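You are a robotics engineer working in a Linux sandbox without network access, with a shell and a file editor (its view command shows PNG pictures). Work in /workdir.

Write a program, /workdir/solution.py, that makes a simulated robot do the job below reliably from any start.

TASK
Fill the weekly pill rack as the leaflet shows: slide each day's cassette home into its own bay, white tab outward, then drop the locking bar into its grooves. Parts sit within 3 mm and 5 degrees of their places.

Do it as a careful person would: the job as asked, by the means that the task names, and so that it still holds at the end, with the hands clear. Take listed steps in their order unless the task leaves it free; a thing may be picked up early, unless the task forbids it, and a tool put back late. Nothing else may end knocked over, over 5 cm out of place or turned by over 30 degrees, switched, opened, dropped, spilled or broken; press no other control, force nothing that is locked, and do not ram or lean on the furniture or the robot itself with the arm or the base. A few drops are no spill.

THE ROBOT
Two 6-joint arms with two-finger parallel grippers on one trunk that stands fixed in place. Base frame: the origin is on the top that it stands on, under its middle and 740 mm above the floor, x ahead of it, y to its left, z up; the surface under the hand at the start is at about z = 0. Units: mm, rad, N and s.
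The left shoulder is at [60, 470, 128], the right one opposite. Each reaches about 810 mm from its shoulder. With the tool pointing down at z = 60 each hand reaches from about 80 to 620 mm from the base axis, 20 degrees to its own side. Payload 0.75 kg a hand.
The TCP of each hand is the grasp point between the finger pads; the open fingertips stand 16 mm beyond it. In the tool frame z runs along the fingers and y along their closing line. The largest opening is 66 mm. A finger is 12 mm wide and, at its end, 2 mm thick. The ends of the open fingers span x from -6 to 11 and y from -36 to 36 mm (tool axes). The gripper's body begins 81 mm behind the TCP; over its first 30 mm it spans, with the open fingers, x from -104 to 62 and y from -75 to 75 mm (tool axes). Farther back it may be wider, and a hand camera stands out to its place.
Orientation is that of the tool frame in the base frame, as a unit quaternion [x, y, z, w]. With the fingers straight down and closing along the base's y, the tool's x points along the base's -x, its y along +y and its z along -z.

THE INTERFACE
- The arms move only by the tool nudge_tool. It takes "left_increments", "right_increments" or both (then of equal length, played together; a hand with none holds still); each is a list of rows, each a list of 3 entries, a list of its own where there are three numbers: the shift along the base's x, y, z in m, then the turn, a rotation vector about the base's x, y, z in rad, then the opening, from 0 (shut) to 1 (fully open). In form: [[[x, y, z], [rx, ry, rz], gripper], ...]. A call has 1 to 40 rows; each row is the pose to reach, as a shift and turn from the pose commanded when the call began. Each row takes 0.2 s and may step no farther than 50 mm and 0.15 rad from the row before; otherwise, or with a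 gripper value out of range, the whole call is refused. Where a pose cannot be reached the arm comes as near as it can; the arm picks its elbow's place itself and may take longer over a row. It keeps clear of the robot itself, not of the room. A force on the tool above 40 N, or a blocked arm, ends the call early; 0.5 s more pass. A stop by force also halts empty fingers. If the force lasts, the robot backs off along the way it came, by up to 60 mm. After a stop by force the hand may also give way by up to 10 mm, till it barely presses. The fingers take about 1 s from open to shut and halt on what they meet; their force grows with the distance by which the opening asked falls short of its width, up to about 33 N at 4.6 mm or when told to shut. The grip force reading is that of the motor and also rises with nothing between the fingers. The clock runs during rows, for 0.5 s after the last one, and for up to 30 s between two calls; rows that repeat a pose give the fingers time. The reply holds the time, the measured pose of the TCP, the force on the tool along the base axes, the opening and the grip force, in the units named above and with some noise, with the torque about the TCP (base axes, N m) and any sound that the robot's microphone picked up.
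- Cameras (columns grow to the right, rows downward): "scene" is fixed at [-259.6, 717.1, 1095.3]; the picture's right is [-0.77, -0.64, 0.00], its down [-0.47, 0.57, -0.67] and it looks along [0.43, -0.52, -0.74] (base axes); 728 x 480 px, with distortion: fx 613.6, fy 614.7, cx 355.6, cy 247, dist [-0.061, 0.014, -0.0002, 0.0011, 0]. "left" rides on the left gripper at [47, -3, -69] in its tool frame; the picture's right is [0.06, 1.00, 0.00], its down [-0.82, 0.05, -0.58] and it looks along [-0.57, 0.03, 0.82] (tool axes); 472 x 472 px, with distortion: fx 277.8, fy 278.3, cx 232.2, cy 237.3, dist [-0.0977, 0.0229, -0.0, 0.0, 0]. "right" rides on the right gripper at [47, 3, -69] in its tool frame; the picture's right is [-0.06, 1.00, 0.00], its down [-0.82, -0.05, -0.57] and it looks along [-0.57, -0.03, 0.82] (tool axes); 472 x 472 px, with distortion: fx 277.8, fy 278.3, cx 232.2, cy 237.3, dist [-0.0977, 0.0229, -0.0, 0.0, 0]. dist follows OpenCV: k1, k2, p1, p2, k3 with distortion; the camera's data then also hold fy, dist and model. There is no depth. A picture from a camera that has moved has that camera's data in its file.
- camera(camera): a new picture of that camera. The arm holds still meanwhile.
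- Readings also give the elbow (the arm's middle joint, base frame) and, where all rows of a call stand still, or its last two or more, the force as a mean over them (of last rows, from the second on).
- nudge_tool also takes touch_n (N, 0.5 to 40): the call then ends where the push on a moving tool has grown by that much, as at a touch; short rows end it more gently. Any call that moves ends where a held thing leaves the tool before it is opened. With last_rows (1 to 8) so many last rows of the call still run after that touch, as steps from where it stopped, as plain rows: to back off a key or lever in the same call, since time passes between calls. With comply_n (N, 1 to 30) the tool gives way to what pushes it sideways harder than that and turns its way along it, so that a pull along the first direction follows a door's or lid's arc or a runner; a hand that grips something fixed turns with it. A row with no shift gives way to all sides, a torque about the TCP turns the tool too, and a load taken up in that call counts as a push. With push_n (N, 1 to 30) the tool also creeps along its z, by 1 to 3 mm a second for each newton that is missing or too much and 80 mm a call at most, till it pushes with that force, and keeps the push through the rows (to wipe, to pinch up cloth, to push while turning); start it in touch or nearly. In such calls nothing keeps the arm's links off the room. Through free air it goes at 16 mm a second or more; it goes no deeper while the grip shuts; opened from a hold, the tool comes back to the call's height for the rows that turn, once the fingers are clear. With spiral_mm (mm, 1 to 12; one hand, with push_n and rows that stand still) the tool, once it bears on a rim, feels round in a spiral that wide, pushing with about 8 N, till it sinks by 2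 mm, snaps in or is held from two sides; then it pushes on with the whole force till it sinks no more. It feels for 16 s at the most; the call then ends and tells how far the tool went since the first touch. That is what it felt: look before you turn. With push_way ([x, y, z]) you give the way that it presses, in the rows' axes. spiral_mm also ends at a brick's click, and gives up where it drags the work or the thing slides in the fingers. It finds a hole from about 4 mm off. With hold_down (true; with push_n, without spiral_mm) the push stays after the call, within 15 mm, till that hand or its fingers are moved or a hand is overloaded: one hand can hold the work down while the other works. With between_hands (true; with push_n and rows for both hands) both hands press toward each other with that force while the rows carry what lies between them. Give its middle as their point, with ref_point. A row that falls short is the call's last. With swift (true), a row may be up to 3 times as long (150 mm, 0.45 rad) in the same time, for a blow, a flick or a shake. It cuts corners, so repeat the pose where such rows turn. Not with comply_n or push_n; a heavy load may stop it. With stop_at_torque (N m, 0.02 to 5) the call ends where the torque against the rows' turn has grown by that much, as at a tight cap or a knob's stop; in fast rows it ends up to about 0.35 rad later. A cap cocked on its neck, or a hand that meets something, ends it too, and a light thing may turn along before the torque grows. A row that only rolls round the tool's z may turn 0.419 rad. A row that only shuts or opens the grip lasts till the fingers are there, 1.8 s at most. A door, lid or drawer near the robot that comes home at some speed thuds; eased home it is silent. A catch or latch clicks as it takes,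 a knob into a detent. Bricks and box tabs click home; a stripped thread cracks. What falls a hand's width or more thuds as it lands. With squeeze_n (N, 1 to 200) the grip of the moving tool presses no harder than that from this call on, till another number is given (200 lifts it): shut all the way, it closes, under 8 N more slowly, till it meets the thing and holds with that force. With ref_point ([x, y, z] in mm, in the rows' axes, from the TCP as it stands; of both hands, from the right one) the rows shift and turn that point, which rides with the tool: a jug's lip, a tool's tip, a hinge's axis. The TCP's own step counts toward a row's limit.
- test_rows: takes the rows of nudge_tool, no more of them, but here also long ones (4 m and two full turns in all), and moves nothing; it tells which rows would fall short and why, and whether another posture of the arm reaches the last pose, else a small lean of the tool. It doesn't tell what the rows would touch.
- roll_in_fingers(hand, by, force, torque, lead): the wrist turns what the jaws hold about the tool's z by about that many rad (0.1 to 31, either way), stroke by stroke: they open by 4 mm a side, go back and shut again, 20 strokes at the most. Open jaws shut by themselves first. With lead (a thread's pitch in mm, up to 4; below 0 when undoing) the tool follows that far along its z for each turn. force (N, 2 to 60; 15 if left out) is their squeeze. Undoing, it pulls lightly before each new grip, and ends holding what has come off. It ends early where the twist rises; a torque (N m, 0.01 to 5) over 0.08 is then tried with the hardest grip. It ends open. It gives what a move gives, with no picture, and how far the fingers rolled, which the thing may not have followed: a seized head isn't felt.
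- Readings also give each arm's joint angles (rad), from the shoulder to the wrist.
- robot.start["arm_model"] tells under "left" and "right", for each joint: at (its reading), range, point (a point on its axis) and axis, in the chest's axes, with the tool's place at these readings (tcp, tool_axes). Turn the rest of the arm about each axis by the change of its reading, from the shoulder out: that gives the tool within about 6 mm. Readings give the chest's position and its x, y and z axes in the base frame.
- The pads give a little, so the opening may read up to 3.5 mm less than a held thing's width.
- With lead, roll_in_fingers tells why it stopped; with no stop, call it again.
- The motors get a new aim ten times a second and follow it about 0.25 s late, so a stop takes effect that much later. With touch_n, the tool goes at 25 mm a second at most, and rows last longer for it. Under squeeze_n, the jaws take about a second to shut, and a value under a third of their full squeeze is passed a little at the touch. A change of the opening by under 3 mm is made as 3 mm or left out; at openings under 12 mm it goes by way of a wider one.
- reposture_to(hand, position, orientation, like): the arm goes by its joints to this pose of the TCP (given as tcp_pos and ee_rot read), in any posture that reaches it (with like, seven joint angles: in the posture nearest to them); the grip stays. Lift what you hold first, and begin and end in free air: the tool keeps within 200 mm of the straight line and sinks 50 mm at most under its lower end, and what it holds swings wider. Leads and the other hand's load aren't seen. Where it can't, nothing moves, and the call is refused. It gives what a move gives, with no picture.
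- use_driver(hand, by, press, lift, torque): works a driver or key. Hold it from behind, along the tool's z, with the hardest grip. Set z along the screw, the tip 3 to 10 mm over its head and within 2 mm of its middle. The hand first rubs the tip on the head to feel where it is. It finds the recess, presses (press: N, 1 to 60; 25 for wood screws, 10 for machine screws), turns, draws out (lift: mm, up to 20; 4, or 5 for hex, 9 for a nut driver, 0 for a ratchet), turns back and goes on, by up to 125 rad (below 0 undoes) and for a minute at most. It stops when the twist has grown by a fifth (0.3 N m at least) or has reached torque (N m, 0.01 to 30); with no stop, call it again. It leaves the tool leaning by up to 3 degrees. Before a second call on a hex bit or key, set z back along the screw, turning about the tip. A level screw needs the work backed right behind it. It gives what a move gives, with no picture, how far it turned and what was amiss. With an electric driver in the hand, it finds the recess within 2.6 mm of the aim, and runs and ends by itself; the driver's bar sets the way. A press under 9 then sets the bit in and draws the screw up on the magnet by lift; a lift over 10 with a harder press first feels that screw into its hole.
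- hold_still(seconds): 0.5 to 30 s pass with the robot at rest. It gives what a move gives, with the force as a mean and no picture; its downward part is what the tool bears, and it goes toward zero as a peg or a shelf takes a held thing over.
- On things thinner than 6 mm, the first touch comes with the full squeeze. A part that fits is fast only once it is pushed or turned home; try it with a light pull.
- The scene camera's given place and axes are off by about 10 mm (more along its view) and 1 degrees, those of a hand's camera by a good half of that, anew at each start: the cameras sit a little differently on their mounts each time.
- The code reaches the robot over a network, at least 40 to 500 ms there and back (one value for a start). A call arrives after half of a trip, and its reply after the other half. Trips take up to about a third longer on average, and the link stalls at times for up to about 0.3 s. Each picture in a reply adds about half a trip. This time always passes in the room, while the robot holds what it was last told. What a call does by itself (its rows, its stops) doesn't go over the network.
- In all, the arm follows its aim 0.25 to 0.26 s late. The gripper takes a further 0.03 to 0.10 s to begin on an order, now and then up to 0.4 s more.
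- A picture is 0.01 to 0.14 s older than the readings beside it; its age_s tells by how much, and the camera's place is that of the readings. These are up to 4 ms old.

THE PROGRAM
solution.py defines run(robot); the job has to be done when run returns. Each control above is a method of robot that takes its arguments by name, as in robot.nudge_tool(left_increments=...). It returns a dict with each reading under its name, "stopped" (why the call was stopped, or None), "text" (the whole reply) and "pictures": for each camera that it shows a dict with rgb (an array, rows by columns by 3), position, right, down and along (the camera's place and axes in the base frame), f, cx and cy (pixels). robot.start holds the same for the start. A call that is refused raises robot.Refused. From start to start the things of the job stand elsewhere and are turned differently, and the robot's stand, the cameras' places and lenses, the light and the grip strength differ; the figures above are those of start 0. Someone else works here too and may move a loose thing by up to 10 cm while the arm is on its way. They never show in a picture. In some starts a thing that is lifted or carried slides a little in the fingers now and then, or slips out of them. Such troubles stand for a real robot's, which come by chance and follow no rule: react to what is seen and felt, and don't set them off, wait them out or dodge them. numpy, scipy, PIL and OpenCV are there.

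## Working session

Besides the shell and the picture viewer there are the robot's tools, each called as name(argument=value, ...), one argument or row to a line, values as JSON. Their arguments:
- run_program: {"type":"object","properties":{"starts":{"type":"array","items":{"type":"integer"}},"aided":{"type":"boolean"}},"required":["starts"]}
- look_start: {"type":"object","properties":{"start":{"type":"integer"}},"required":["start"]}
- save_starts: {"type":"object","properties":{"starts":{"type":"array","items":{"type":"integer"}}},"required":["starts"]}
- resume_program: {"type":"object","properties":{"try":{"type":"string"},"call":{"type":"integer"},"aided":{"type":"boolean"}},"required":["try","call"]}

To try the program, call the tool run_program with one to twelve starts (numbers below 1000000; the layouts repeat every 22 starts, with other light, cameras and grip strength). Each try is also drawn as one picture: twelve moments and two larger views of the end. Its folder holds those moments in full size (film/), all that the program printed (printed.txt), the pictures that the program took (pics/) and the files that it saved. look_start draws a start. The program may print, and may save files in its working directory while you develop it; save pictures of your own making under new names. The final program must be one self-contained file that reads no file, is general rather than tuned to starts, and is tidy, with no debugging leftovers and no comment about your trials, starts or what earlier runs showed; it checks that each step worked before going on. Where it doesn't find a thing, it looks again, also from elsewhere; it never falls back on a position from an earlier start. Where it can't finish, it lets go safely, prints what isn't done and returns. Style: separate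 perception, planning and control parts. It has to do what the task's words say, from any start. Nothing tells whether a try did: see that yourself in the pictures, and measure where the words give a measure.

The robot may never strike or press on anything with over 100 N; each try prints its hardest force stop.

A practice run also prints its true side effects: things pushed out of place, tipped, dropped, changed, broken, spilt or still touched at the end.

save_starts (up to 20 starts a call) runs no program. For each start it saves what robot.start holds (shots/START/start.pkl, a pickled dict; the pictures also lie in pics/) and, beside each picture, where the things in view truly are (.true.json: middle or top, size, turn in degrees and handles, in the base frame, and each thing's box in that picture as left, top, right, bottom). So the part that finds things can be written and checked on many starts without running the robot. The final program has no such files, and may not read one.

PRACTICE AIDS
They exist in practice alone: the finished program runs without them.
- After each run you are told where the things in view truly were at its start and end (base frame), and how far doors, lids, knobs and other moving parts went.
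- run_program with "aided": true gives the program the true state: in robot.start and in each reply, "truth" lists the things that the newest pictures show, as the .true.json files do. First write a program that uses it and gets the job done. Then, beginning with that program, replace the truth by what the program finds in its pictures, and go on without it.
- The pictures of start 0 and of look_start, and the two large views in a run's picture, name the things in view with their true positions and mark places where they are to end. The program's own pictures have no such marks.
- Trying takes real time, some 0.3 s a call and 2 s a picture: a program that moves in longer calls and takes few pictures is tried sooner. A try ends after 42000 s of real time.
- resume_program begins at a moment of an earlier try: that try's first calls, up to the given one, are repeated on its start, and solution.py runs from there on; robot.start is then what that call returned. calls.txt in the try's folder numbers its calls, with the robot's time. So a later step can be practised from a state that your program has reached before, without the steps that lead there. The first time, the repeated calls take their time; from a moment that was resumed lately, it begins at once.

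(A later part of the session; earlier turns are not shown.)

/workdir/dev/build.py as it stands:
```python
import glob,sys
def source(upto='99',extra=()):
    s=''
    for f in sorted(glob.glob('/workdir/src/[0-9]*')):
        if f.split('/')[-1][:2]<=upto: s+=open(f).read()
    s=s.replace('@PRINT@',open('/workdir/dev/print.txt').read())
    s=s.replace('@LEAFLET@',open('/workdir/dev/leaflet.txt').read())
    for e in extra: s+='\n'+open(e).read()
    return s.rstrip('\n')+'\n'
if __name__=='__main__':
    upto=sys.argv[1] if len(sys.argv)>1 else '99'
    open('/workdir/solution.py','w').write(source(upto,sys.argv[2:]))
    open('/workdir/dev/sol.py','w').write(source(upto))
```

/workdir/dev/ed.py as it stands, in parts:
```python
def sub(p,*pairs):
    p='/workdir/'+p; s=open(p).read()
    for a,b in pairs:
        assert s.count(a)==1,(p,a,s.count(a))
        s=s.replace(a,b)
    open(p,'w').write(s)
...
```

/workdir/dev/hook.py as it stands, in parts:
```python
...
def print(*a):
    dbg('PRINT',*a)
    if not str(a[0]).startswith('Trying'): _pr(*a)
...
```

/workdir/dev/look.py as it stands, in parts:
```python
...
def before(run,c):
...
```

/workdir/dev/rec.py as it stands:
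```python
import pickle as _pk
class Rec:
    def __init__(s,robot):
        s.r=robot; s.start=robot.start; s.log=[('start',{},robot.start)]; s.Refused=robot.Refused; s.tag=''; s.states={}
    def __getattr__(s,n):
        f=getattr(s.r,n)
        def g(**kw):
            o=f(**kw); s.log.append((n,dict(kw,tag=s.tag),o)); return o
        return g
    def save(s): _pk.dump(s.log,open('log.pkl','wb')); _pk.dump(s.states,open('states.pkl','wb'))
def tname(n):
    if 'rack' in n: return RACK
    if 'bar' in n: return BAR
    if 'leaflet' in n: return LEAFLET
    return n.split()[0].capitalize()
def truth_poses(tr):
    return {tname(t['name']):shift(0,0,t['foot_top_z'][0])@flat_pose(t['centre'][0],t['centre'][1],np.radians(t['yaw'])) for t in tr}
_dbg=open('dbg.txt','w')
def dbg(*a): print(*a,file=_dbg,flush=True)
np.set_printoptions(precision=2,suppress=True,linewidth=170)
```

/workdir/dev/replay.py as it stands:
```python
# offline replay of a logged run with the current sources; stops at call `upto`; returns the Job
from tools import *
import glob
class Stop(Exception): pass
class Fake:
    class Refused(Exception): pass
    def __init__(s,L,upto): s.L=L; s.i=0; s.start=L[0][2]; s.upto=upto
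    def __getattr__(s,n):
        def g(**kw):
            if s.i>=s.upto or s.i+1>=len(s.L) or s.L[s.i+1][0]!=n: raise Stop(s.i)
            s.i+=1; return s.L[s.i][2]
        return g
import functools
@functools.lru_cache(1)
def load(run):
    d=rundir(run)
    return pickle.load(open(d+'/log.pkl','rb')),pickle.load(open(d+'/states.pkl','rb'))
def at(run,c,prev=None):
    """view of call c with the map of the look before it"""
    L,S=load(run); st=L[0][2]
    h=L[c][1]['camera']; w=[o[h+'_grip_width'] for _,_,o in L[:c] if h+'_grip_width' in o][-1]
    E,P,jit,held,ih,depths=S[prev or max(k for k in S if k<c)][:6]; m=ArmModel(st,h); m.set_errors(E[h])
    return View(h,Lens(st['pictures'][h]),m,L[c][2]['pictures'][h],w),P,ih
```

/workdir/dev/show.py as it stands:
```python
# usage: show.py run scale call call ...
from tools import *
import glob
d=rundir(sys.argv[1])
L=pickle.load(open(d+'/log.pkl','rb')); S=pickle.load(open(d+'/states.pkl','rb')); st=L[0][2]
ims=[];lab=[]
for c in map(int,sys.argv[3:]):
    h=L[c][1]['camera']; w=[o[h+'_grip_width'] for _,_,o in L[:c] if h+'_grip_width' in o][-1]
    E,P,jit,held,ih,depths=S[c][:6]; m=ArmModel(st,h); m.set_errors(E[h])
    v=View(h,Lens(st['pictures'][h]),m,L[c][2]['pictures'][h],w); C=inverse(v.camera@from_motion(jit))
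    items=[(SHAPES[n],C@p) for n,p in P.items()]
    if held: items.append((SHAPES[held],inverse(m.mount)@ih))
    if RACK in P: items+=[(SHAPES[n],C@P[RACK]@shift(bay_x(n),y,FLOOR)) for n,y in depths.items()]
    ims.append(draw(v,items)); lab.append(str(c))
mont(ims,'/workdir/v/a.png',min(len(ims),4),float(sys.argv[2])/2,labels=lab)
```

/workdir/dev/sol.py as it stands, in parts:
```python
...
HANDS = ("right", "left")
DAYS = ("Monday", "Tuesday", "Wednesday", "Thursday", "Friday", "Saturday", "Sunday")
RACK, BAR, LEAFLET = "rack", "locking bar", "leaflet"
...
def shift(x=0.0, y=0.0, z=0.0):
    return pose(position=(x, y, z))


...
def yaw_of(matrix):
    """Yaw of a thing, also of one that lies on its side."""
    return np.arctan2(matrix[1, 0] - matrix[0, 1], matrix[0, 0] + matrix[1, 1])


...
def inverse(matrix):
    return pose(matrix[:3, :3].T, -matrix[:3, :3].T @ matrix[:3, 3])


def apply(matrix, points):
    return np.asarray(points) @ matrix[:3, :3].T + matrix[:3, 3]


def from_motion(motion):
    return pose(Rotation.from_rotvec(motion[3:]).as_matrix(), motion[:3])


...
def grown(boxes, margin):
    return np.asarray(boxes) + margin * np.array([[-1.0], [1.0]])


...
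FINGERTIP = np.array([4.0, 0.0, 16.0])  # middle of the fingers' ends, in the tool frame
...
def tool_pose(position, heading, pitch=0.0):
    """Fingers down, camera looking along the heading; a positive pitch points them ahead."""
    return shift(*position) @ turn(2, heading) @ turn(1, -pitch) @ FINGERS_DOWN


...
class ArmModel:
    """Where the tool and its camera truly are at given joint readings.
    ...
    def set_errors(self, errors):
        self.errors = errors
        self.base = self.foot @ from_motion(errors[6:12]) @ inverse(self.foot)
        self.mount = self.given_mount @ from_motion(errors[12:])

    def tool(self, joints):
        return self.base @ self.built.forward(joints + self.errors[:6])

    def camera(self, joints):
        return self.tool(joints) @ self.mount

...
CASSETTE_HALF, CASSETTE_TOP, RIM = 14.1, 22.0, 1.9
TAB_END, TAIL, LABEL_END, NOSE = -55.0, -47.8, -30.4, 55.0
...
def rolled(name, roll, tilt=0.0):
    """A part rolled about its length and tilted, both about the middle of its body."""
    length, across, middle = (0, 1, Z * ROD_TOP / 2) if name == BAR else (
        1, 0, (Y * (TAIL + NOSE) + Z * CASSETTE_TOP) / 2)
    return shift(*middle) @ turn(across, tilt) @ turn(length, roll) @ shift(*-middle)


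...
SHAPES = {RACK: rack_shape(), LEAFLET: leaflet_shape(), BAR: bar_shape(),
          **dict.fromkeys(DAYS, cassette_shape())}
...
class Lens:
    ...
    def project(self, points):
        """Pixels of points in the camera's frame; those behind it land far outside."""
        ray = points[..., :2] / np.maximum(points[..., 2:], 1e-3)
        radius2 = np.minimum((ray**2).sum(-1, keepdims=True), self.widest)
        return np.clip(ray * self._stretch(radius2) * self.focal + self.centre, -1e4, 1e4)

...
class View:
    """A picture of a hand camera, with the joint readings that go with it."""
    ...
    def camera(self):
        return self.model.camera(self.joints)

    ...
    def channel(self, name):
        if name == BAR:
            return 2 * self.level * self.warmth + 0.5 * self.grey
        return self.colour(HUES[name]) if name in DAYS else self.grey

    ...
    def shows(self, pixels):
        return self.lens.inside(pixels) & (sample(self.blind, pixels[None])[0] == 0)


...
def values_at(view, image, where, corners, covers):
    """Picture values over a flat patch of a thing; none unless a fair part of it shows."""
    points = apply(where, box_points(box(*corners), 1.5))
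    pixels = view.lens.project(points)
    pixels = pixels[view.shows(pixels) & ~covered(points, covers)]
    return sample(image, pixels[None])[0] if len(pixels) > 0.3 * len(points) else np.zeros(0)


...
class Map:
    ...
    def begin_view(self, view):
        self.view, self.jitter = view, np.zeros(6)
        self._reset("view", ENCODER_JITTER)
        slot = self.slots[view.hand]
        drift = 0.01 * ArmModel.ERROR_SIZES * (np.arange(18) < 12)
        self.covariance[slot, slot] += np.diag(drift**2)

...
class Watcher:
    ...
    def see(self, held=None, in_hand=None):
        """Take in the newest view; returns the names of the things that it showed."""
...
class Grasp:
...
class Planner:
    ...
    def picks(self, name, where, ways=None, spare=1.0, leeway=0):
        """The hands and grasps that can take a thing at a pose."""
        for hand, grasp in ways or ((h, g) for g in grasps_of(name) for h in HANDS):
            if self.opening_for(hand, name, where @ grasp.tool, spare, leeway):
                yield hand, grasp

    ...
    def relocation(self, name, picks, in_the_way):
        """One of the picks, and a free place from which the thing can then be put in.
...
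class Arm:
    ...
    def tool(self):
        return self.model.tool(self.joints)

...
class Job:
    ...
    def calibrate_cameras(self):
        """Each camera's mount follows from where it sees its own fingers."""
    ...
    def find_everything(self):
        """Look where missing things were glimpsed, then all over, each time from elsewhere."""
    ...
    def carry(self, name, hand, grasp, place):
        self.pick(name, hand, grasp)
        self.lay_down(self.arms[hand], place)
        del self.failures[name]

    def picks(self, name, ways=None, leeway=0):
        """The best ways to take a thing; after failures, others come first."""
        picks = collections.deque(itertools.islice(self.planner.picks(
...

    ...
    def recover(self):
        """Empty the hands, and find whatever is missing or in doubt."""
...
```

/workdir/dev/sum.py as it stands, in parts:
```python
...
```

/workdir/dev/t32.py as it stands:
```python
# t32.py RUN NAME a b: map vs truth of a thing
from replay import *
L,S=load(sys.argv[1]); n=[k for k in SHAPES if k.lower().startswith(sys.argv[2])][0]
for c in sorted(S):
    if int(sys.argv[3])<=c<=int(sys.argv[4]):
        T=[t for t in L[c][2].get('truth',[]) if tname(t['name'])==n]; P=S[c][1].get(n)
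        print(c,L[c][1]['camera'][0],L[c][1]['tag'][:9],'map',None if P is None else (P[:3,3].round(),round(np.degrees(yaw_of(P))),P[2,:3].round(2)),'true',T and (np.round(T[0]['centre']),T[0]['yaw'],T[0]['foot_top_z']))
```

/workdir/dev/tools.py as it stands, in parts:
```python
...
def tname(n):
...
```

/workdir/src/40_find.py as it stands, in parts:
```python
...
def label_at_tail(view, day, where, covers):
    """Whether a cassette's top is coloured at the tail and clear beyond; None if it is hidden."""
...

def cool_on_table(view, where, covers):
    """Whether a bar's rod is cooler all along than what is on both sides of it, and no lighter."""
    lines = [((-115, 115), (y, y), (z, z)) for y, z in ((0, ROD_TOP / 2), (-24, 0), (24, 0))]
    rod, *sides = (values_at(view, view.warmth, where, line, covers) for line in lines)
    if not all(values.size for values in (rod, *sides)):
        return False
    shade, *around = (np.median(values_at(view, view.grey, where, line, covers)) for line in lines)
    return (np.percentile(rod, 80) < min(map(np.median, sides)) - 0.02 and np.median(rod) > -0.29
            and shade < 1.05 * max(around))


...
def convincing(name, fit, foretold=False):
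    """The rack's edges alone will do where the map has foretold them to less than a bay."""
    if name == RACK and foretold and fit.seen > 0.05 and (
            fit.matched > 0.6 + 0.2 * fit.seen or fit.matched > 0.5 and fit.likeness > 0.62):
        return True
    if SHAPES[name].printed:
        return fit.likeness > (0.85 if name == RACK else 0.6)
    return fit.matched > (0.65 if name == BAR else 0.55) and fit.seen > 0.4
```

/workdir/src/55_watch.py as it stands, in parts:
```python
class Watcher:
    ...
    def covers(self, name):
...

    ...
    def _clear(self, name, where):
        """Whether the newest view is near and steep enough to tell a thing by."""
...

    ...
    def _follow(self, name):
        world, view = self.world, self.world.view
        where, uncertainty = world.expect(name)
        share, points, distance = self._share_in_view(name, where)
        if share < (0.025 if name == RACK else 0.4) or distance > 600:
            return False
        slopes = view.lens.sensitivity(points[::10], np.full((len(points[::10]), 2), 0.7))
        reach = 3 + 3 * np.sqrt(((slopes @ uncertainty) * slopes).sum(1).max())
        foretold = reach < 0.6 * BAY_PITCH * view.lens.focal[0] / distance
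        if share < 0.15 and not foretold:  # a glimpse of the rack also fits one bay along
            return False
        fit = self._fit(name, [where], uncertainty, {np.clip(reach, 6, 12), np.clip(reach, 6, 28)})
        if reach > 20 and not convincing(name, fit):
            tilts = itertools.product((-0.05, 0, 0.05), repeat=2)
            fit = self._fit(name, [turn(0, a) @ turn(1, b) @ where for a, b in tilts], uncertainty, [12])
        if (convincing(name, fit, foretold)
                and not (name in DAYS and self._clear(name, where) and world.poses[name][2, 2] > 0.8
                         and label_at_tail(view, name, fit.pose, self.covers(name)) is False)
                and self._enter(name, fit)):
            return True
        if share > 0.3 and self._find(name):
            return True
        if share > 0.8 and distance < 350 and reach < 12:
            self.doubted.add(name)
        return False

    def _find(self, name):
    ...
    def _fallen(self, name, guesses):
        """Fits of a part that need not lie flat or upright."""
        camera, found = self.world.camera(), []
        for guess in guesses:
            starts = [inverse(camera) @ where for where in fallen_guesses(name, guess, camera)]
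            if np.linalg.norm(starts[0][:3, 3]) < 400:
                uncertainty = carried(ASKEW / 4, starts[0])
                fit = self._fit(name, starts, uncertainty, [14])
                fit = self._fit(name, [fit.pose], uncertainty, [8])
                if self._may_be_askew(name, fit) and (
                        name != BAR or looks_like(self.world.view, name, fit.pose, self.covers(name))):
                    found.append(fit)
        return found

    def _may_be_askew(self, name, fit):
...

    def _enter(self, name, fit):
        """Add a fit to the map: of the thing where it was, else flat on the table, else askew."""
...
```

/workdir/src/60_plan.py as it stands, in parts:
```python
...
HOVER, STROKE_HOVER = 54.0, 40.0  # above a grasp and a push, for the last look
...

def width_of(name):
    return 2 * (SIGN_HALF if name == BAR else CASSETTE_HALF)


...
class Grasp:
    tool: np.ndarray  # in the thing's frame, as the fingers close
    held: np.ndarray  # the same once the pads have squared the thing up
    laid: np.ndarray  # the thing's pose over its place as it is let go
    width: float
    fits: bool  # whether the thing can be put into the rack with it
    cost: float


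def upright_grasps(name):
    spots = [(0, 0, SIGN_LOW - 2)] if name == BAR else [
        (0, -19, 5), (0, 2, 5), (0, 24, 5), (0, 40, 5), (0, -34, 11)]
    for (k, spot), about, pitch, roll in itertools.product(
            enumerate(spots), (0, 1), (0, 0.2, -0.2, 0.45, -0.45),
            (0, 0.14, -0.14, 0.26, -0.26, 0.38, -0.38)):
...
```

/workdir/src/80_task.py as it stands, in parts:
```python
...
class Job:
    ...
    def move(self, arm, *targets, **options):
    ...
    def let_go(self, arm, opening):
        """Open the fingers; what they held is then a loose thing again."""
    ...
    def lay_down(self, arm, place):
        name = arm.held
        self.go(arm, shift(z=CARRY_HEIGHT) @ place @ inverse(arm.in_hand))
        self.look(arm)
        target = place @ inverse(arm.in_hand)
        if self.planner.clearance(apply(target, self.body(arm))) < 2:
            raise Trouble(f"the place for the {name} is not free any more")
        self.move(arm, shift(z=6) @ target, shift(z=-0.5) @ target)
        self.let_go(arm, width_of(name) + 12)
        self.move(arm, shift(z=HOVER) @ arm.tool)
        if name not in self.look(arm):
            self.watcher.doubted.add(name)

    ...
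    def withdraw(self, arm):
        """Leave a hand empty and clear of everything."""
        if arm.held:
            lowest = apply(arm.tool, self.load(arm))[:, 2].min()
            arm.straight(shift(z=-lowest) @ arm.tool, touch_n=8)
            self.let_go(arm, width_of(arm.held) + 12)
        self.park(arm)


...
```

```bash
cd /workdir/dev && python t32.py 025.75 sun 0 386 | awk '{k=$0; sub(/^[0-9]+ . .{0,10}map/,"",k); if (k!=p) print; p=k}' | sed 's/array//g' | cut -c1-130 | awk 'NR%1==0' | head -50; cat > t33.py <<'E'
# t33.py RUN NAME a b: truth of a thing at every call
from replay import *
L,S=load(sys.argv[1]); n=[k for k in SHAPES if k.lower().startswith(sys.argv[2])][0]
for c in range(int(sys.argv[3]),int(sys.argv[4])+1):
    T=[t for t in L[c][2].get('truth',[]) if tname(t['name'])==n]; o=L[c][2]; h='left' if 'left_increments' in L[c][1] else 'right'
    print(c,L[c][0][:3],L[c][1]['tag'][:9],o.get(h+'_tcp_pos'),o.get(h+'_grip_width'),T and (np.round(T[0]['centre']).tolist(),T[0]['yaw'],T[0]['foot_top_z']))
E
python t33.py 025.75 sun 472 486
```

```text
15 r  map (([ 317., -325.,    0.]), 89, ([-0., -0.,  1.])) true (([ 325., -320.,   11.]), 92.0, [0.0, 22.0])
17 r  map (([ 322., -326.,    0.]), 91, ([-0., -0.,  1.])) true (([ 325., -320.,   11.]), 92.0, [0.0, 22.0])
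19 r  map (([ 325., -326.,    0.]), 91, ([-0., -0.,  1.])) true (([ 325., -320.,   11.]), 92.0, [0.0, 22.0])
21 r  map (([ 325., -325.,   -0.]), 91, ([-0., -0.,  1.])) true (([ 325., -320.,   11.]), 92.0, [0.0, 22.0])
23 r  map (([ 326., -326.,    0.]), 91, ([-0., -0.,  1.])) true (([ 325., -320.,   11.]), 92.0, [0.0, 22.0])
25 r  map (([ 326., -325.,    0.]), 91, ([-0., -0.,  1.])) true (([ 325., -320.,   11.]), 92.0, [0.0, 22.0])
28 l  map (([ 324., -322.,    0.]), 91, ([-0., -0.,  1.])) true (([ 325., -320.,   11.]), 92.0, [0.0, 22.0])
31 r shove rac map (([ 325., -323.,    0.]), 91, ([-0., -0.,  1.])) true (([ 325., -320.,   11.]), 92.0, [0.0, 22.0])
40 r shove rac map (([ 326., -324.,    0.]), 91, ([-0.,  0.,  1.])) true (([ 325., -320.,   11.]), 92.0, [0.0, 22.0])
48 r shove rac map (([ 326., -324.,    0.]), 91, ([-0., -0.,  1.])) true (([ 325., -320.,   11.]), 92.0, [0.0, 22.0])
119 l pick Tues map (([ 326., -323.,    0.]), 91, ([-0., -0.,  1.])) true (([ 325., -320.,   11.]), 92.0, [0.0, 22.0])
131 l lay_down  map (([ 326., -324.,    0.]), 91, ([-0., -0.,  1.])) true (([ 325., -320.,   11.]), 92.0, [0.0, 22.0])
160 r  map (([ 320., -324.,   24.]), 41, ([ 0.02, -0.04, -1.  ])) true (([ 325., -320.,   11.]), 92.0, [0.0, 22.0])
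163 l push_home map (([ 320., -324.,   23.]), 88, ([ 0.  , -0.02, -1.  ])) true (([ 325., -320.,   11.]), 92.0, [0.0, 22.0])
173 r verify Tu map (([ 319., -323.,   23.]), -130, ([-0.01, -0.  , -1.  ])) true (([ 325., -320.,   11.]), 92.0, [0.0, 22.0])
176 r pick Wedn map (([ 320., -323.,   23.]), -124, ([-0.01, -0.  , -1.  ])) true (([ 325., -320.,   11.]), 92.0, [0.0, 22.0])
185 r slide_in  map (([ 320., -323.,   23.]), -141, ([-0.01, -0.  , -1.  ])) true (([ 325., -320.,   11.]), 92.0, [0.0, 22.0])
194 r lay_down  map (([ 320., -323.,   23.]), 145, ([-0., -0., -1.])) true (([ 325., -320.,   11.]), 92.0, [0.0, 22.0])
199 r lay_down  map (([ 320., -324.,   23.]), 179, ([-0., -0., -1.])) true (([ 325., -320.,   11.]), 92.0, [0.0, 22.0])
201 r  map (([ 320., -324.,   23.]), -144, ([-0., -0., -1.])) true (([ 325., -320.,   11.]), 92.0, [0.0, 22.0])
203 r  map (([ 320., -324.,   23.]), -147, ([-0., -0., -1.])) true (([ 325., -320.,   11.]), 92.0, [0.0, 22.0])
205 r  map (([ 320., -324.,   23.]), -139, ([-0., -0., -1.])) true (([ 325., -320.,   11.]), 92.0, [0.0, 22.0])
207 r  map (([ 320., -324.,   23.]), 96, ([-0., -0., -1.])) true (([ 325., -320.,   11.]), 92.0, [0.0, 22.0])
209 r  map (([ 320., -324.,   23.]), 126, ([-0., -0., -1.])) true (([ 325., -320.,   11.]), 92.0, [0.0, 22.0])
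211 r  map (([ 320., -324.,   23.]), 88, ([ 0., -0., -1.])) true (([ 325., -320.,   11.]), 92.0, [0.0, 22.0])
213 r  map (([ 320., -324.,   23.]), 78, ([ 0., -0., -1.])) true (([ 325., -320.,   11.]), 92.0, [0.0, 22.0])
215 r  map (([ 320., -324.,   23.]), -163, ([-0., -0., -1.])) true (([ 325., -320.,   11.]), 92.0, [0.0, 22.0])
219 l  map (([ 320., -324.,   23.]), -161, ([-0., -0., -1.])) true (([ 325., -320.,   11.]), 92.0, [0.0, 22.0])
222 r pick Wedn map (([ 320., -324.,   23.]), -177, ([-0., -0., -1.])) true (([ 325., -320.,   11.]), 92.0, [0.0, 22.0])
230 r slide_in  map (([ 320., -324.,   23.]), 154, ([-0., -0., -1.])) true (([ 325., -320.,   11.]), 92.0, [0.0, 22.0])
235 r slide_in  map (([ 320., -324.,   23.]), 153, ([-0., -0., -1.])) true (([ 325., -320.,   11.]), 92.0, [0.0, 22.0])
237 r slide_in  map (([ 320., -324.,   23.]), 157, ([-0., -0., -1.])) true (([ 325., -320.,   11.]), 92.0, [0.0, 22.0])
242 r slide_in  map (([ 320., -324.,   23.]), 54, ([ 0., -0., -1.])) true (([ 325., -320.,   11.]), 92.0, [0.0, 22.0])
245 l push_home map (([ 320., -324.,   23.]), 90, ([ 0., -0., -1.])) true (([ 325., -320.,   11.]), 92.0, [0.0, 22.0])
255 r verify We map (([ 320., -324.,   22.]), 103, ([-0., -0., -1.])) true (([ 325., -320.,   11.]), 92.0, [0.0, 22.0])
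259 l pick Thur map (([ 320., -324.,   23.]), 98, ([-0., -0., -1.])) true (([ 325., -320.,   11.]), 92.0, [0.0, 22.0])
266 l lay_down  map (([ 320., -324.,   23.]), 90, ([ 0., -0., -1.])) true (([ 325., -320.,   11.]), 92.0, [0.0, 22.0])
271 l lay_down  map (([ 320., -324.,   23.]), 82, ([ 0., -0., -1.])) true (([ 325., -320.,   11.]), 92.0, [0.0, 22.0])
274 r pick Thur map (([ 320., -324.,   22.]), 44, ([ 0., -0., -1.])) true (([ 325., -320.,   11.]), 92.0, [0.0, 22.0])
283 r slide_in  map (([ 320., -324.,   22.]), 10, ([ 0., -0., -1.])) true (([ 325., -320.,   11.]), 92.0, [0.0, 22.0])
287 r slide_in  map (([ 320., -324.,   22.]), 13, ([ 0., -0., -1.])) true (([ 325., -320.,   11.]), 92.0, [0.0, 22.0])
289 r slide_in  map (([ 320., -324.,   22.]), 16, ([ 0., -0., -1.])) true (([ 325., -320.,   11.]), 92.0, [0.0, 22.0])
296 r slide_in  map (([ 320., -324.,   22.]), -26, ([ 0., -0., -1.])) true (([ 325., -320.,   11.]), 92.0, [0.0, 22.0])
299 l push_home map (([ 320., -324.,   22.]), -19, ([ 0., -0., -1.])) true (([ 325., -320.,   11.]), 92.0, [0.0, 22.0])
308 l verify Th map (([ 320., -323.,   22.]), -19, ([ 0., -0., -1.])) true (([ 325., -320.,   11.]), 92.0, [0.0, 22.0])
311 r pick Frid map (([ 320., -323.,   22.]), -17, ([ 0., -0., -1.])) true (([ 325., -320.,   11.]), 92.0, [0.0, 22.0])
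323 r lay_down  map (([ 319., -324.,   22.]), -19, ([ 0., -0., -1.])) true (([ 325., -320.,   11.]), 92.0, [0.0, 22.0])
325 r pick Frid map (([ 319., -324.,   22.]), -21, ([ 0., -0., -1.])) true (([ 325., -320.,   11.]), 92.0, [0.0, 22.0])
332 r slide_in  map (([ 319., -324.,   22.]), -37, ([ 0., -0., -1.])) true (([ 325., -320.,   11.]), 92.0, [0.0, 22.0])
338 r slide_in  map (([ 319., -324.,   22.]), -38, ([ 0., -0., -1.])) true (([ 325., -320.,   11.]), 92.0, [0.0, 22.0])
472 cam pick Sund None None ([301.0, -395.0, 14.0], -57.0, [0.0, 28.0])
473 nud pick Sund [308.0, -391.8, 81.9] 48.2 ([301.0, -395.0, 14.0], -57.0, [0.0, 28.0])
474 nud pick Sund [305.9, -393.9, 32.2] 48.2 ([301.0, -395.0, 14.0], -57.0, [0.0, 28.0])
475 nud pick Sund [304.7, -392.4, 29.6] 48.2 ([301.0, -395.0, 14.0], -57.0, [0.0, 28.0])
476 nud pick Sund [305.9, -391.7, 29.5] 21.1 ([301.0, -393.0, 14.0], -90.0, [0.0, 28.0])
477 nud pick Sund [305.7, -390.6, 65.5] 21.1 ([301.0, -392.0, 50.0], -135.0, [36.0, 65.0])
478 nud lay_down  [316.6, -412.1, 75.2] 21.1 ([303.0, -397.0, 61.0], -91.0, [43.0, 79.0])
479 cam lay_down  None None ([303.0, -397.0, 61.0], -91.0, [43.0, 79.0])
480 nud lay_down  [317.6, -412.6, 30.8] 21.1 ([304.0, -396.0, 18.0], -91.0, [0.0, 35.0])
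481 nud lay_down  [317.4, -411.8, 30.4] 39.6 ([303.0, -402.0, 15.0], -91.0, [0.0, 31.0])
482 nud lay_down  [316.1, -409.4, 86.6] 40.0 ([304.0, -380.0, 14.0], -31.0, [0.0, 28.0])
483 nud lay_down  [315.9, -410.4, 87.0] 66.0 ([304.0, -380.0, 14.0], -31.0, [0.0, 28.0])
484 cam lay_down  None None ([304.0, -380.0, 14.0], -31.0, [0.0, 28.0])
485 nud  [213.9, -418.2, 161.4] 66.0 ([304.0, -380.0, 14.0], -31.0, [0.0, 28.0])
486 cam  None None ([304.0, -380.0, 14.0], -31.0, [0.0, 28.0])
```

```bash
cd /workdir/dev && grep -n -E 'look#(13[0-9]|14[0-9]|15[0-9]|16[0-3]) ' ../runs/025_start75/dbg.txt | cut -c1-70; python show.py 025.75 1.6 160 390 472 943; cat mischief.py
```

```text
80:  look#131 l loc,Thu,Tue
84:  look#134 r loc,Tue
87:  look#141 r Sun,Tue,rac slid [-0.2 -1.4 -1.6 -0.7  0.9  3.9] nose 
88:  look#147 r Tue,rac slid [ 0.   0.1  0.5 11.2 -0.3  1.7] nose [   
89:  look#149 r Tue,rac slid [ 0.   0.   0.   0.6 -0.1  0.3] nose [   
90:  look#150 r Tue,rac slid [-0.  -0.  -0.  -0.4  0.1 -0. ] nose [   
91:  look#151 r Tue,rac slid [ 0.  -0.   0.   0.4 -0.   0. ] nose [   
92:  look#153 r Tue,rac slid [ 0.   0.1  0.4 15.1  0.1 -2.3] nose [   
93:  look#158 r Fri,rac
96:  look#160 r Fri,Sun,lea
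100:  look#163 l Sun,rac
MOST_TROUBLES=12
def _truth(job,name):
    for _,_,o in job.robot.log[::-1]:
        for t in o.get('truth',[]):
            if tname(t['name'])==name: return t['centre'],t.get('size'),t['yaw']
def _drop(job,arm,kind,rng):
    name=arm.held; P=job.world.poses; dbg('MISCHIEF',name,kind,len(job.robot.log)); job.robot.tag='drop'
    here=arm.tool@arm.in_hand
    if kind=='cover': w=P[RACK]@(at_bay(name,rng.uniform(15,75),-1,40,rng.uniform(-.5,.5)) if name in DAYS else at_grooves(-20,rng.uniform(20,40),.1))
    if kind=='door': w=P[RACK]@fitting_poses(name)[0]
    if kind=='side': w=shift(z=12)@here@rolled(name,rng.choice([-1,1])*(.85 if name in DAYS else .5))
    if kind=='other':
        o=min((k for k in P if k in PARTS),key=lambda k:np.linalg.norm((P[k]-here)[:2,3])); w=pose(here[:3,:3],P[o][:3,3]+(rng.uniform(-15,15),rng.uniform(-15,15),45))
    if kind=='plain': w=here
    t=w@inverse(arm.in_hand)
    if job.planner.reaches(arm.hand,t,.2) and job.planner.clearance(apply(t,job.body(arm)))>1: job.travel(arm,t)
    else: dbg('  (not reachable)')
    arm.grip(width_of(name)+14); arm.grip(0); job.check(arm)
_work=Job.work; _si=Job.slide_in
def _w(self):
    seed=int(self.robot.start['right_tcp_pos'][0]*10); self.rng=rng=np.random.default_rng(seed); self.todo={d:[k] for d,k in zip(DAYS,rng.permutation(['cover','side','other','door']))}
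    self.calibrate_cameras(); self.calibrate_cameras=lambda:None; self.find_everything()
    for kind in rng.permutation(['side','door','cover','other','plain'])[:2]:
        try:
            for _ in range(3):
                if arm:=self.fetch(BAR): _drop(self,arm,kind,rng)
        except Trouble as e: dbg('PRINT Trying',e)
        for _ in range(4):
            try:
                self.recover(); p=self.world.poses[BAR]; dbg('FOUND bar',to_motion(inverse(footprint(p))@p),_truth(self,BAR))
                if p[2,2]>.998 and p[2,3]<2: break
                self.relocate(BAR,True)
            except Trouble as e: dbg('!! Trouble',e)
        else: _pr('bar not recovered'); return
    self.undone=lambda u=self.undone:[n for n in u() if n in DAYS[:4]]; self.rack_is_back=lambda:True
    _work(self)
def _s2(self,arm,day):
    if self.todo.get(day): _drop(self,arm,self.todo[day].pop(),self.rng)
    return _si(self,arm,day)
_fe=Job.fetch
def _f2(self,name):
    p=self.world.poses[name]
    if name in DAYS and not self.todo.get(name,1): dbg('FOUND',name,to_motion(inverse(footprint(p))@p),_truth(self,name))
    return _fe(self,name)
Job.work=_w; Job.slide_in=_s2; Job.fetch=_f2
```

View /workdir/v/a.png

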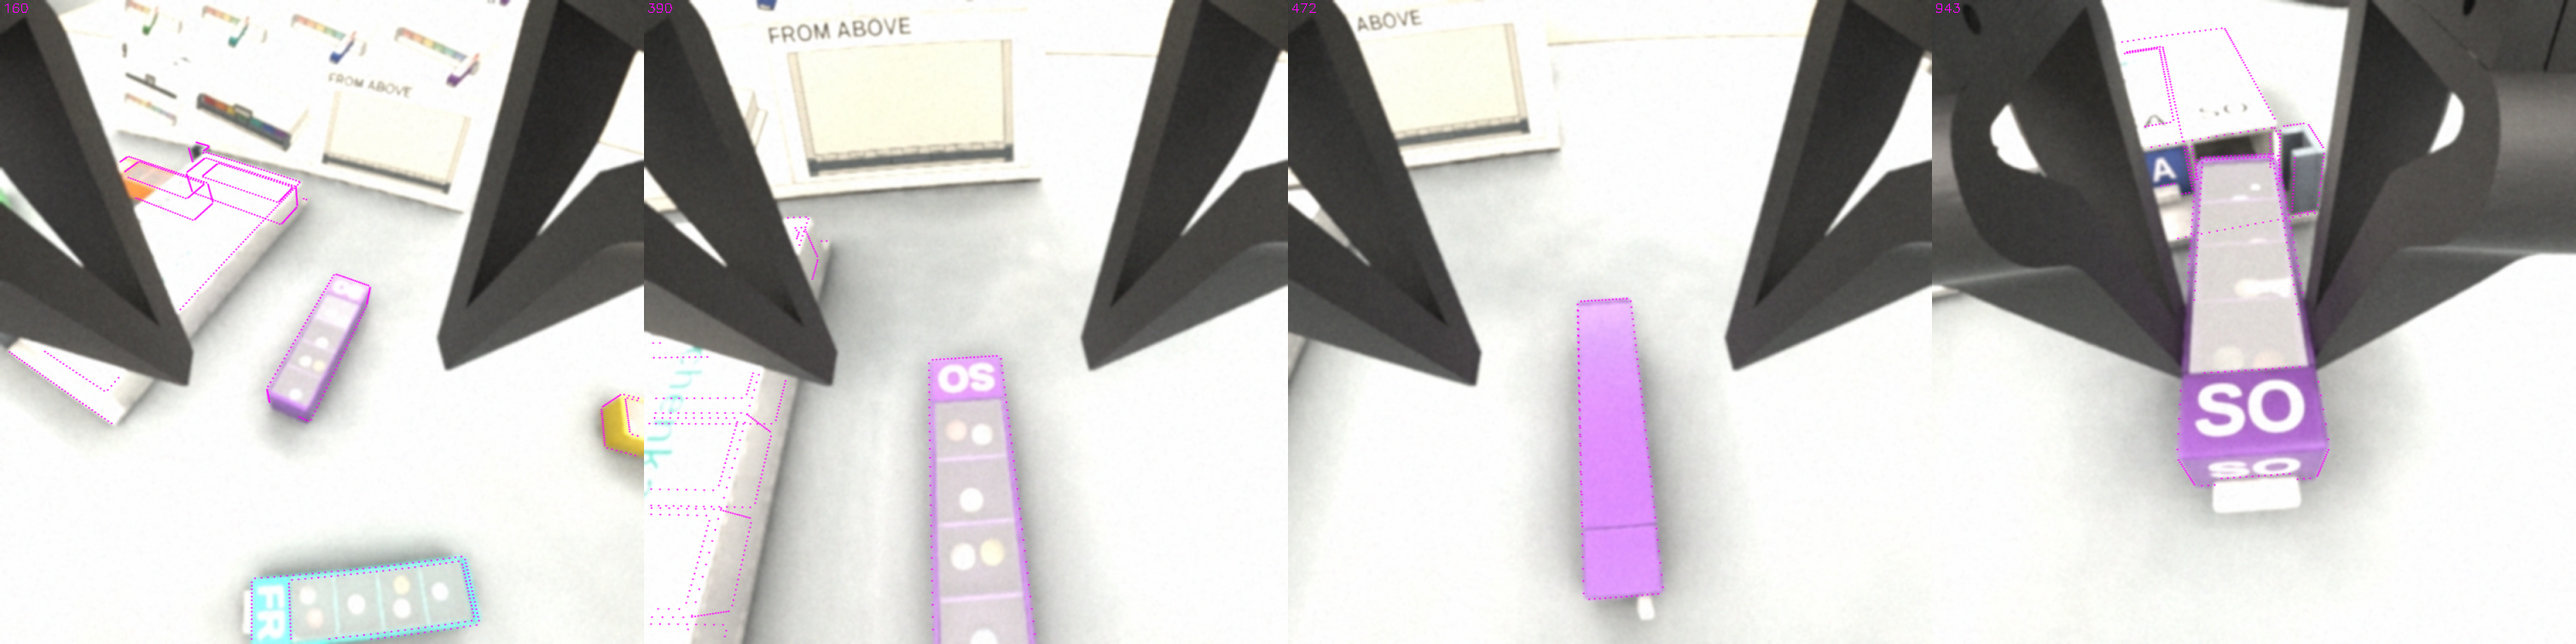

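```bash
cd /workdir/dev && for c in 190 943; do python look.py 025.75 $c ih | grep -E 'rack|surpr' | head -5; done; cat > t34.py <<'E'
# t34.py RUNS: colour of the up face's window zone relative to the cassette's strongest colour
from replay import *
from multiprocessing import Pool
def ratio(v,n,where,up):
    ch=v.channel(n); face=where@rolled(n,np.arctan2(up[0],up[2]))
    w=values_at(v,ch,face,((-6,6),(LABEL_END+4,30),[CASSETTE_TOP]*2),[]); a=values_at(v,ch,where,((-13,13),(TAIL+1,NOSE-1),(1,CASSETTE_TOP)),[])
    return np.median(w)/np.percentile(a,95) if w.size and a.size else None
def one(run):
    L,S=load(run); st=L[0][2]; out=[]; lens={h:Lens(st['pictures'][h]) for h in HANDS}
    for c in sorted(S)[::2]:
        h=L[c][1]['camera']; w=[o[h+'_grip_width'] for _,_,o in L[:c] if h+'_grip_width' in o][-1]
        E,P,jit=S[c][:3]; m=ArmModel(st,h); m.set_errors(E[h]); v=View(h,lens[h],m,L[c][2]['pictures'][h],w); C=inverse(v.camera@from_motion(jit))
        for t in L[c][2].get('truth',[]):
            n=tname(t['name'])
            if n in DAYS and n in P and np.linalg.norm((C@P[n])[:3,3])<400 and np.linalg.norm(P[n][:2,3]-t['centre'][:2])<20 and not S[c][3]:
                if v.shows(v.lens.project(apply(C@P[n],SHAPES[n].points))).mean()>.5:
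                    r=ratio(v,n,C@P[n],P[n][2,:3])
                    if r is not None: out.append((t['foot_top_z'][1]>26,r))
    A=np.array(out); return run,[np.percentile(A[A[:,0]==k,1],[0,10,50,90,100]) for k in (0,1) if (A[:,0]==k).any()]
with Pool(2) as p:
    for r in p.map(one,sys.argv[1:]): print(*r)
E
python t34.py 025.75 025.82 024.70 024.71 024.72 024.73 024.77 024.80
```

```text
  rack r6 seen 0.11 m 0.45 like 0.84 [ 0.4 -0.4  0.3 -4.5 -3.5 -6.5]
  rack r7 seen 0.24 m 0.41 like 0.78 [-0.2 -0.  -0.4  3.6  1.7  1. ]
025.75 [array([0.02, 0.03, 0.07, 0.18, 0.22]), array([0.65, 0.72, 0.8 , 0.98, 0.99])]
025.82 [array([-2.09, -0.06,  0.07,  0.13,  0.21])]
024.70 [array([0.01, 0.02, 0.12, 0.2 , 0.26])]
024.71 [array([0.03, 0.04, 0.07, 0.16, 0.22])]
024.72 [array([0.02, 0.03, 0.08, 0.17, 0.21])]
024.73 [array([0.03, 0.03, 0.09, 0.16, 0.2 ])]
024.77 [array([0.03, 0.03, 0.09, 0.16, 0.29])]
024.80 [array([-0.01,  0.01,  0.1 ,  0.18,  0.23])]
```

```bash
cd /workdir/dev && cat > e1.py <<'E'
from ed import sub
sub('src/40_find.py',
('''def cool_on_table(''','''def lid_shows(view, day, where, up, covers):
    """Whether the face of a cassette that looks toward `up` is pale, as only its lid is."""
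    face, colour = where @ rolled(day, np.arctan2(up[0], up[2])), view.channel(day)
    middle = values_at(view, colour, face, ((-6, 6), (LABEL_END + 4, 30), [CASSETTE_TOP] * 2), covers)
    whole = values_at(view, colour, where, grown(SHAPES[day].boxes[0], -1).T, covers)
    return middle.size and whole.size and np.median(middle) < 0.45 * np.percentile(whole, 95)


def cool_on_table('''),
('''    if name == RACK and foretold and fit.seen > 0.05 and (
            fit.matched > 0.6 + 0.2 * fit.seen or fit.matched > 0.5 and fit.likeness > 0.62):
''','''    if name == RACK and foretold and fit.seen > 0.05 and (
            fit.matched > 0.6 + 0.2 * fit.seen or fit.merit > 1.1 and fit.likeness > 0.62):
'''))
sub('src/55_watch.py',
('''        if (convincing(name, fit, foretold)
                and not (name in DAYS and self._clear(name, where) and world.poses[name][2, 2] > 0.8
                         and label_at_tail(view, name, fit.pose, self.covers(name)) is False)
                and self._enter(name, fit)):
            return True
        if share > 0.3 and self._find(name):
            return True
        if share > 0.8 and distance < 350 and reach < 12:
            self.doubted.add(name)
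        return False
''','''        outlined = convincing(name, fit, foretold)
        if outlined and not self._wrong_way_round(name, fit) and self._enter(name, fit):
            return True
        if share > 0.3 and self._find(name):
            return True
        if share > 0.8 and distance < 350 and reach < 12 and not outlined:
            self.doubted.add(name)
        return False

    def _wrong_way_round(self, name, fit):
        """Whether a cassette's lid or label clearly shows elsewhere than a fit has it."""
        if name not in DAYS or not self._clear(name, fit.pose):
            return False
        view, up = self.world.view, (self.world.camera() @ fit.pose)[2, :3]
        if up[2] > 0.8:
            return label_at_tail(view, name, fit.pose, self.covers(name)) is False
        return up[2] < 0.3 and lid_shows(view, name, fit.pose, up, self.covers(name))
'''),
('''                if self._may_be_askew(name, fit) and (
''','''                if self._may_be_askew(name, fit) and not self._wrong_way_round(name, fit) and (
'''))
sub('src/80_task.py',
('''        self.let_go(arm, width_of(name) + 12)
        self.move(arm, shift(z=HOVER) @ arm.tool)
        if name not''','''        self.let_go(arm, width_of(name) + 12)
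        self.move(arm, *way_up(arm.tool))
        if name not'''))
sub('src/60_plan.py',
('''def width_of(name):''','''def way_up(tool):
    """Poses that lift opened fingers off a thing, first drawing out one that lies under it."""
    aside = shift(*-44 * tool[2, 1] * tool[:2, 1]) @ tool
    return [shift(z=2) @ aside] * bool(abs(tool[2, 1]) > 0.3) + [shift(z=HOVER) @ aside]


def width_of(name):'''))
E
python e1.py; cat ed.py; cat > t35.py <<'E'
import glob,pickle,numpy as np
R=[]
for f in sorted(glob.glob('/workdir/shots/*/start.pkl')):
    s=pickle.load(open(f,'rb')); R.append([int(f.split('/')[-2])]+[round(100*(s['pictures'][h]['rgb'].min(2)>247).mean()) for h in ('right','left')])
print(len(R),[r for r in sorted(R) if max(r[1:])>10])
E
python t35.py; python - <<'E'
import pickle
s=pickle.load(open('/workdir/runs/025_start75/log.pkl','rb'))[0][2]
print([round(100*(s['pictures'][h]['rgb'].min(2)>247).mean()) for h in ('right','left')])
E
```

```text
def sub(p,*pairs):
    p='/workdir/'+p; s=open(p).read()
    for a,b in pairs:
        assert s.count(a)==1,(p,a,s.count(a))
        s=s.replace(a,b)
    open(p,'w').write(s)
def between(p,a,b,new):
    p='/workdir/'+p; s=open(p).read(); i=s.index(a); j=s.index(b,i) if b else len(s); open(p,'w').write(s[:i]+new+s[j:])
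38 [[13, 12, 1]]
[50, 0]
```

```bash
cd /workdir && cat > dev/mischief2.py <<'E'
# lays Monday on its side and Tuesday upside down, then goes on with those two
MOST_TROUBLES=8
def _tip(job,name,sign):
    up=job.world.poses[name][2,:3]; roll=-np.round(np.arctan2(up[0],up[2])/1.5708)*1.5708; ways=[]
    for about in (0,1):
        tool=rolled(name,-roll)@shift(0,2,11)@tool_pose((0,0,0),np.pi/2+about*np.pi)@shift(*-FINGERTIP)
        laid=rolled(name,roll+sign*.85); laid=shift(z=-apply(laid,SHAPES[name].skin)[:,2].min())@laid
        ways+=[(h,Grasp(tool,tool,laid,22 if abs(roll)>1 else 28.2,False,2.0)) for h in HANDS]
    plan=job.planner.relocation(name,job.picks(name,ways),True)
    dbg('MISCHIEF tip',name,roll,bool(plan))
    if plan: job.carry(name,*plan)
    job.recover(); dbg('NOW',job.world.poses[name][2],len(job.robot.log))
_work=Job.work
def _w(self):
    self.calibrate_cameras(); self.calibrate_cameras=lambda:None; self.find_everything()
    for name,sign in ((DAYS[0],1),(DAYS[1],-1),(DAYS[1],-1)):
        try: _tip(self,name,sign)
        except Trouble as e: dbg('PRINT Trying',e); self.recover()
    self.undone=lambda u=self.undone:[n for n in u() if n in DAYS[:2]]; self.rack_is_back=lambda:True
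    _work(self)
Job.work=_w
E
python dev/build.py 99 dev/rec.py dev/hook.py dev/mischief2.py; cd dev; for c in 158 160 390 404 406 472; do python look.py 025.75 $c | grep -E "surpr|\{|set" | tail -1; done
```

```text
{'Friday', 'rack'}
{'leaflet', 'Friday'}
{'Sunday', 'rack'}
{'leaflet'}
{'Sunday'}
{'Sunday'}
```

run_program(
  starts=[83,84,85],
  aided=true,
)

```text
start 83: the program ran to its end; ended at 372 s after 154 calls; force stops 0; side effects: none; picture: runs/026_start83/film.png
truly, at the start (base frame, mm): weekly pill rack middle [373.0, -89.0, 16.0], turned -88.0 degrees; monday pill cassette middle [179.0, -284.0, 11.0], turned -82.0 degrees; tuesday pill cassette middle [215.0, -31.0, 11.0], turned -46.0 degrees; wednesday pill cassette middle [231.0, -178.0, 11.0], turned 149.0 degrees; thursday pill cassette middle [203.0, 254.0, 11.0], turned 120.0 degrees; friday pill cassette middle [222.0, -453.0, 11.0], turned -114.0 degrees; saturday pill cassette middle [556.0, 212.0, 11.0], turned -155.0 degrees; sunday pill cassette middle [346.0, -287.0, 11.0], turned -59.0 degrees; locking bar middle [351.0, 223.0, 22.0], turned -101.0 degrees; leaflet middle [615.0, -114.0, 133.0], turned -92.0 degrees
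truly, at the end (base frame, mm): weekly pill rack middle [375.0, -88.0, 16.0], turned -89.0 degrees; monday pill cassette middle [382.0, 9.0, 17.0], turned -89.0 degrees; tuesday pill cassette middle [382.0, -23.0, 17.0], turned -89.0 degrees; wednesday pill cassette middle [231.0, -178.0, 11.0], turned 149.0 degrees; thursday pill cassette middle [203.0, 254.0, 11.0], turned 120.0 degrees; friday pill cassette middle [222.0, -453.0, 11.0], turned -114.0 degrees; saturday pill cassette middle [556.0, 212.0, 11.0], turned -155.0 degrees; sunday pill cassette middle [346.0, -287.0, 11.0], turned -59.0 degrees; locking bar middle [351.0, 223.0, 22.0], turned -101.0 degrees
The rack is filled and locked.

start 84: the program ran to its end; ended at 354 s after 145 calls; force stops 0; side effects: none; picture: runs/026_start84/film.png
truly, at the start (base frame, mm): weekly pill rack middle [382.0, -30.0, 16.0], turned -92.0 degrees; monday pill cassette middle [196.0, -73.0, 11.0], turned 79.0 degrees; tuesday pill cassette middle [225.0, 25.0, 11.0], turned 2.0 degrees; wednesday pill cassette middle [233.0, -189.0, 11.0], turned 62.0 degrees; thursday pill cassette middle [183.0, 157.0, 11.0], turned -83.0 degrees; friday pill cassette middle [248.0, -343.0, 11.0], turned -105.0 degrees; saturday pill cassette middle [313.0, 247.0, 11.0], turned 129.0 degrees; sunday pill cassette middle [422.0, -410.0, 11.0], turned -21.0 degrees; locking bar middle [423.0, 256.0, 22.0], turned -95.0 degrees; leaflet middle [621.0, -93.0, 133.0], turned -88.0 degrees
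truly, at the end (base frame, mm): weekly pill rack middle [385.0, -33.0, 16.0], turned -93.0 degrees; monday pill cassette middle [398.0, 63.0, 17.0], turned -93.0 degrees; tuesday pill cassette middle [397.0, 31.0, 17.0], turned -93.0 degrees; wednesday pill cassette middle [233.0, -189.0, 11.0], turned 62.0 degrees; thursday pill cassette middle [183.0, 157.0, 11.0], turned -83.0 degrees; friday pill cassette middle [248.0, -343.0, 11.0], turned -105.0 degrees; saturday pill cassette middle [313.0, 247.0, 11.0], turned 129.0 degrees; sunday pill cassette middle [422.0, -410.0, 11.0], turned -21.0 degrees; locking bar middle [423.0, 256.0, 22.0], turned -95.0 degrees
The rack is filled and locked.

start 85: the program ran to its end; ended at 364 s after 147 calls; force stops 0; side effects: none; picture: runs/026_start85/film.png
truly, at the start (base frame, mm): weekly pill rack middle [391.0, -86.0, 16.0], turned -93.0 degrees; monday pill cassette middle [257.0, -178.0, 11.0], turned 174.0 degrees; tuesday pill cassette middle [229.0, 217.0, 11.0], turned -120.0 degrees; wednesday pill cassette middle [279.0, -324.0, 11.0], turned 59.0 degrees; thursday pill cassette middle [135.0, -175.0, 11.0], turned -6.0 degrees; friday pill cassette middle [216.0, -476.0, 11.0], turned -121.0 degrees; saturday pill cassette middle [158.0, 69.0, 11.0], turned 129.0 degrees; sunday pill cassette middle [400.0, -336.0, 11.0], turned 132.0 degrees; locking bar middle [372.0, 221.0, 22.0], turned -71.0 degrees; leaflet middle [615.0, -98.0, 133.0], turned -91.0 degrees
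truly, at the end (base frame, mm): weekly pill rack middle [393.0, -87.0, 16.0], turned -93.0 degrees; monday pill cassette middle [405.0, 9.0, 17.0], turned -93.0 degrees; tuesday pill cassette middle [404.0, -23.0, 17.0], turned -93.0 degrees; wednesday pill cassette middle [279.0, -324.0, 11.0], turned 59.0 degrees; thursday pill cassette middle [135.0, -175.0, 11.0], turned -6.0 degrees; friday pill cassette middle [216.0, -476.0, 11.0], turned -121.0 degrees; saturday pill cassette middle [158.0, 69.0, 11.0], turned 129.0 degrees; sunday pill cassette middle [400.0, -336.0, 11.0], turned 132.0 degrees; locking bar middle [372.0, 221.0, 22.0], turned -71.0 degrees
The rack is filled and locked.
```

```bash
cd /workdir && python dev/sum.py 026; grep -hE 'MISCH|NOW' runs/026*/dbg.txt; cd dev; cat > t36.py <<'E'
from look import *
for c in map(int,sys.argv[3:]):
    W,wa,v,held,ih=before(sys.argv[1],c); W.begin_view(v); n=[k for k in SHAPES if k.lower().startswith(sys.argv[2])][0]; s=wa.see(held,ih)
    print(c,n in s,W.poses[n][:3,3].round(),W.poses[n][2,:3].round(2),round(np.degrees(yaw_of(W.poses[n]))),wa.doubted)
E
python t36.py 025.75 sun 158 160 390 404 406 434 472
```

```text
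026_start83  MorL TulL TulL MorS...Pv TurS...Pv
026_start84  MorL Tur! TulL MolS...Pv TulS.....Pv
     the Tuesday has to be approached anew call 47
026_start85  MorL TulL TulL MorS...Pv TulS...Pv
MISCHIEF tip Monday 0.0 True
NOW [-0. -0.  1. -0.] 49
MISCHIEF tip Tuesday 0.0 True
NOW [ 0. -0.  1. -0.] 67
MISCHIEF tip Tuesday -0.0 True
NOW [ 0. -0.  1. -0.] 85
MISCHIEF tip Monday -0.0 True
NOW [-0. -0.  1. -0.] 44
MISCHIEF tip Tuesday 0.0 True
MISCHIEF tip Tuesday 0.0 True
NOW [ 0. -0.  1. -0.] 64
MISCHIEF tip Monday -0.0 True
NOW [-0. -0.  1. -0.] 49
MISCHIEF tip Tuesday -0.0 True
NOW [ 0. -0.  1. -0.] 65
MISCHIEF tip Tuesday -0.0 True
NOW [ 0. -0.  1. -0.] 79
158 False [ 326. -324.    0.] [-0. -0.  1.] 91 set()
160 False [ 326. -324.    0.] [-0. -0.  1.] 91 set()
390 True [ 326. -324.    0.] [-0. -0.  1.] 91 set()
404 False [ 317. -348.    0.] [0. 0. 1.] 60 set()
406 True [ 323. -339.    0.] [-0.  0.  1.] 53 set()
434 False [ 300. -326.    0.] [0. 0. 1.] -91 set()
472 True [ 299. -408.   13.] [1.   0.   0.01] -92 set()
```

```bash
cd /workdir/dev && cat > e1.py <<'E'
from ed import sub
sub('src/60_plan.py',
('''    cost: float

''','''    cost: float

    @property
    def release(self):
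        """The opening that lets go; a tilted thing stays between the fingers till it has tipped."""
        return self.width + (12 if self.laid[2, 2] > 0.99 else 7)

'''),
('''    """Poses that lift opened fingers off a thing, first drawing out one that lies under it."""''',
 '''    """Poses that lift opened fingers off a thing; one above the other, they first draw aside."""'''))
sub('src/80_task.py',
('''        self.let_go(arm, width_of(name) + 12)
        self.move(arm, *way_up''','''        self.let_go(arm, arm.grasp.release)
        self.move(arm, *way_up'''),
('''self.let_go(arm, width_of(arm.held) + 12)''','''self.let_go(arm, arm.grasp.release)'''))
E
python e1.py; cd ..; python dev/build.py 99 dev/rec.py dev/hook.py dev/mischief2.py
```

```text
(no output)
```

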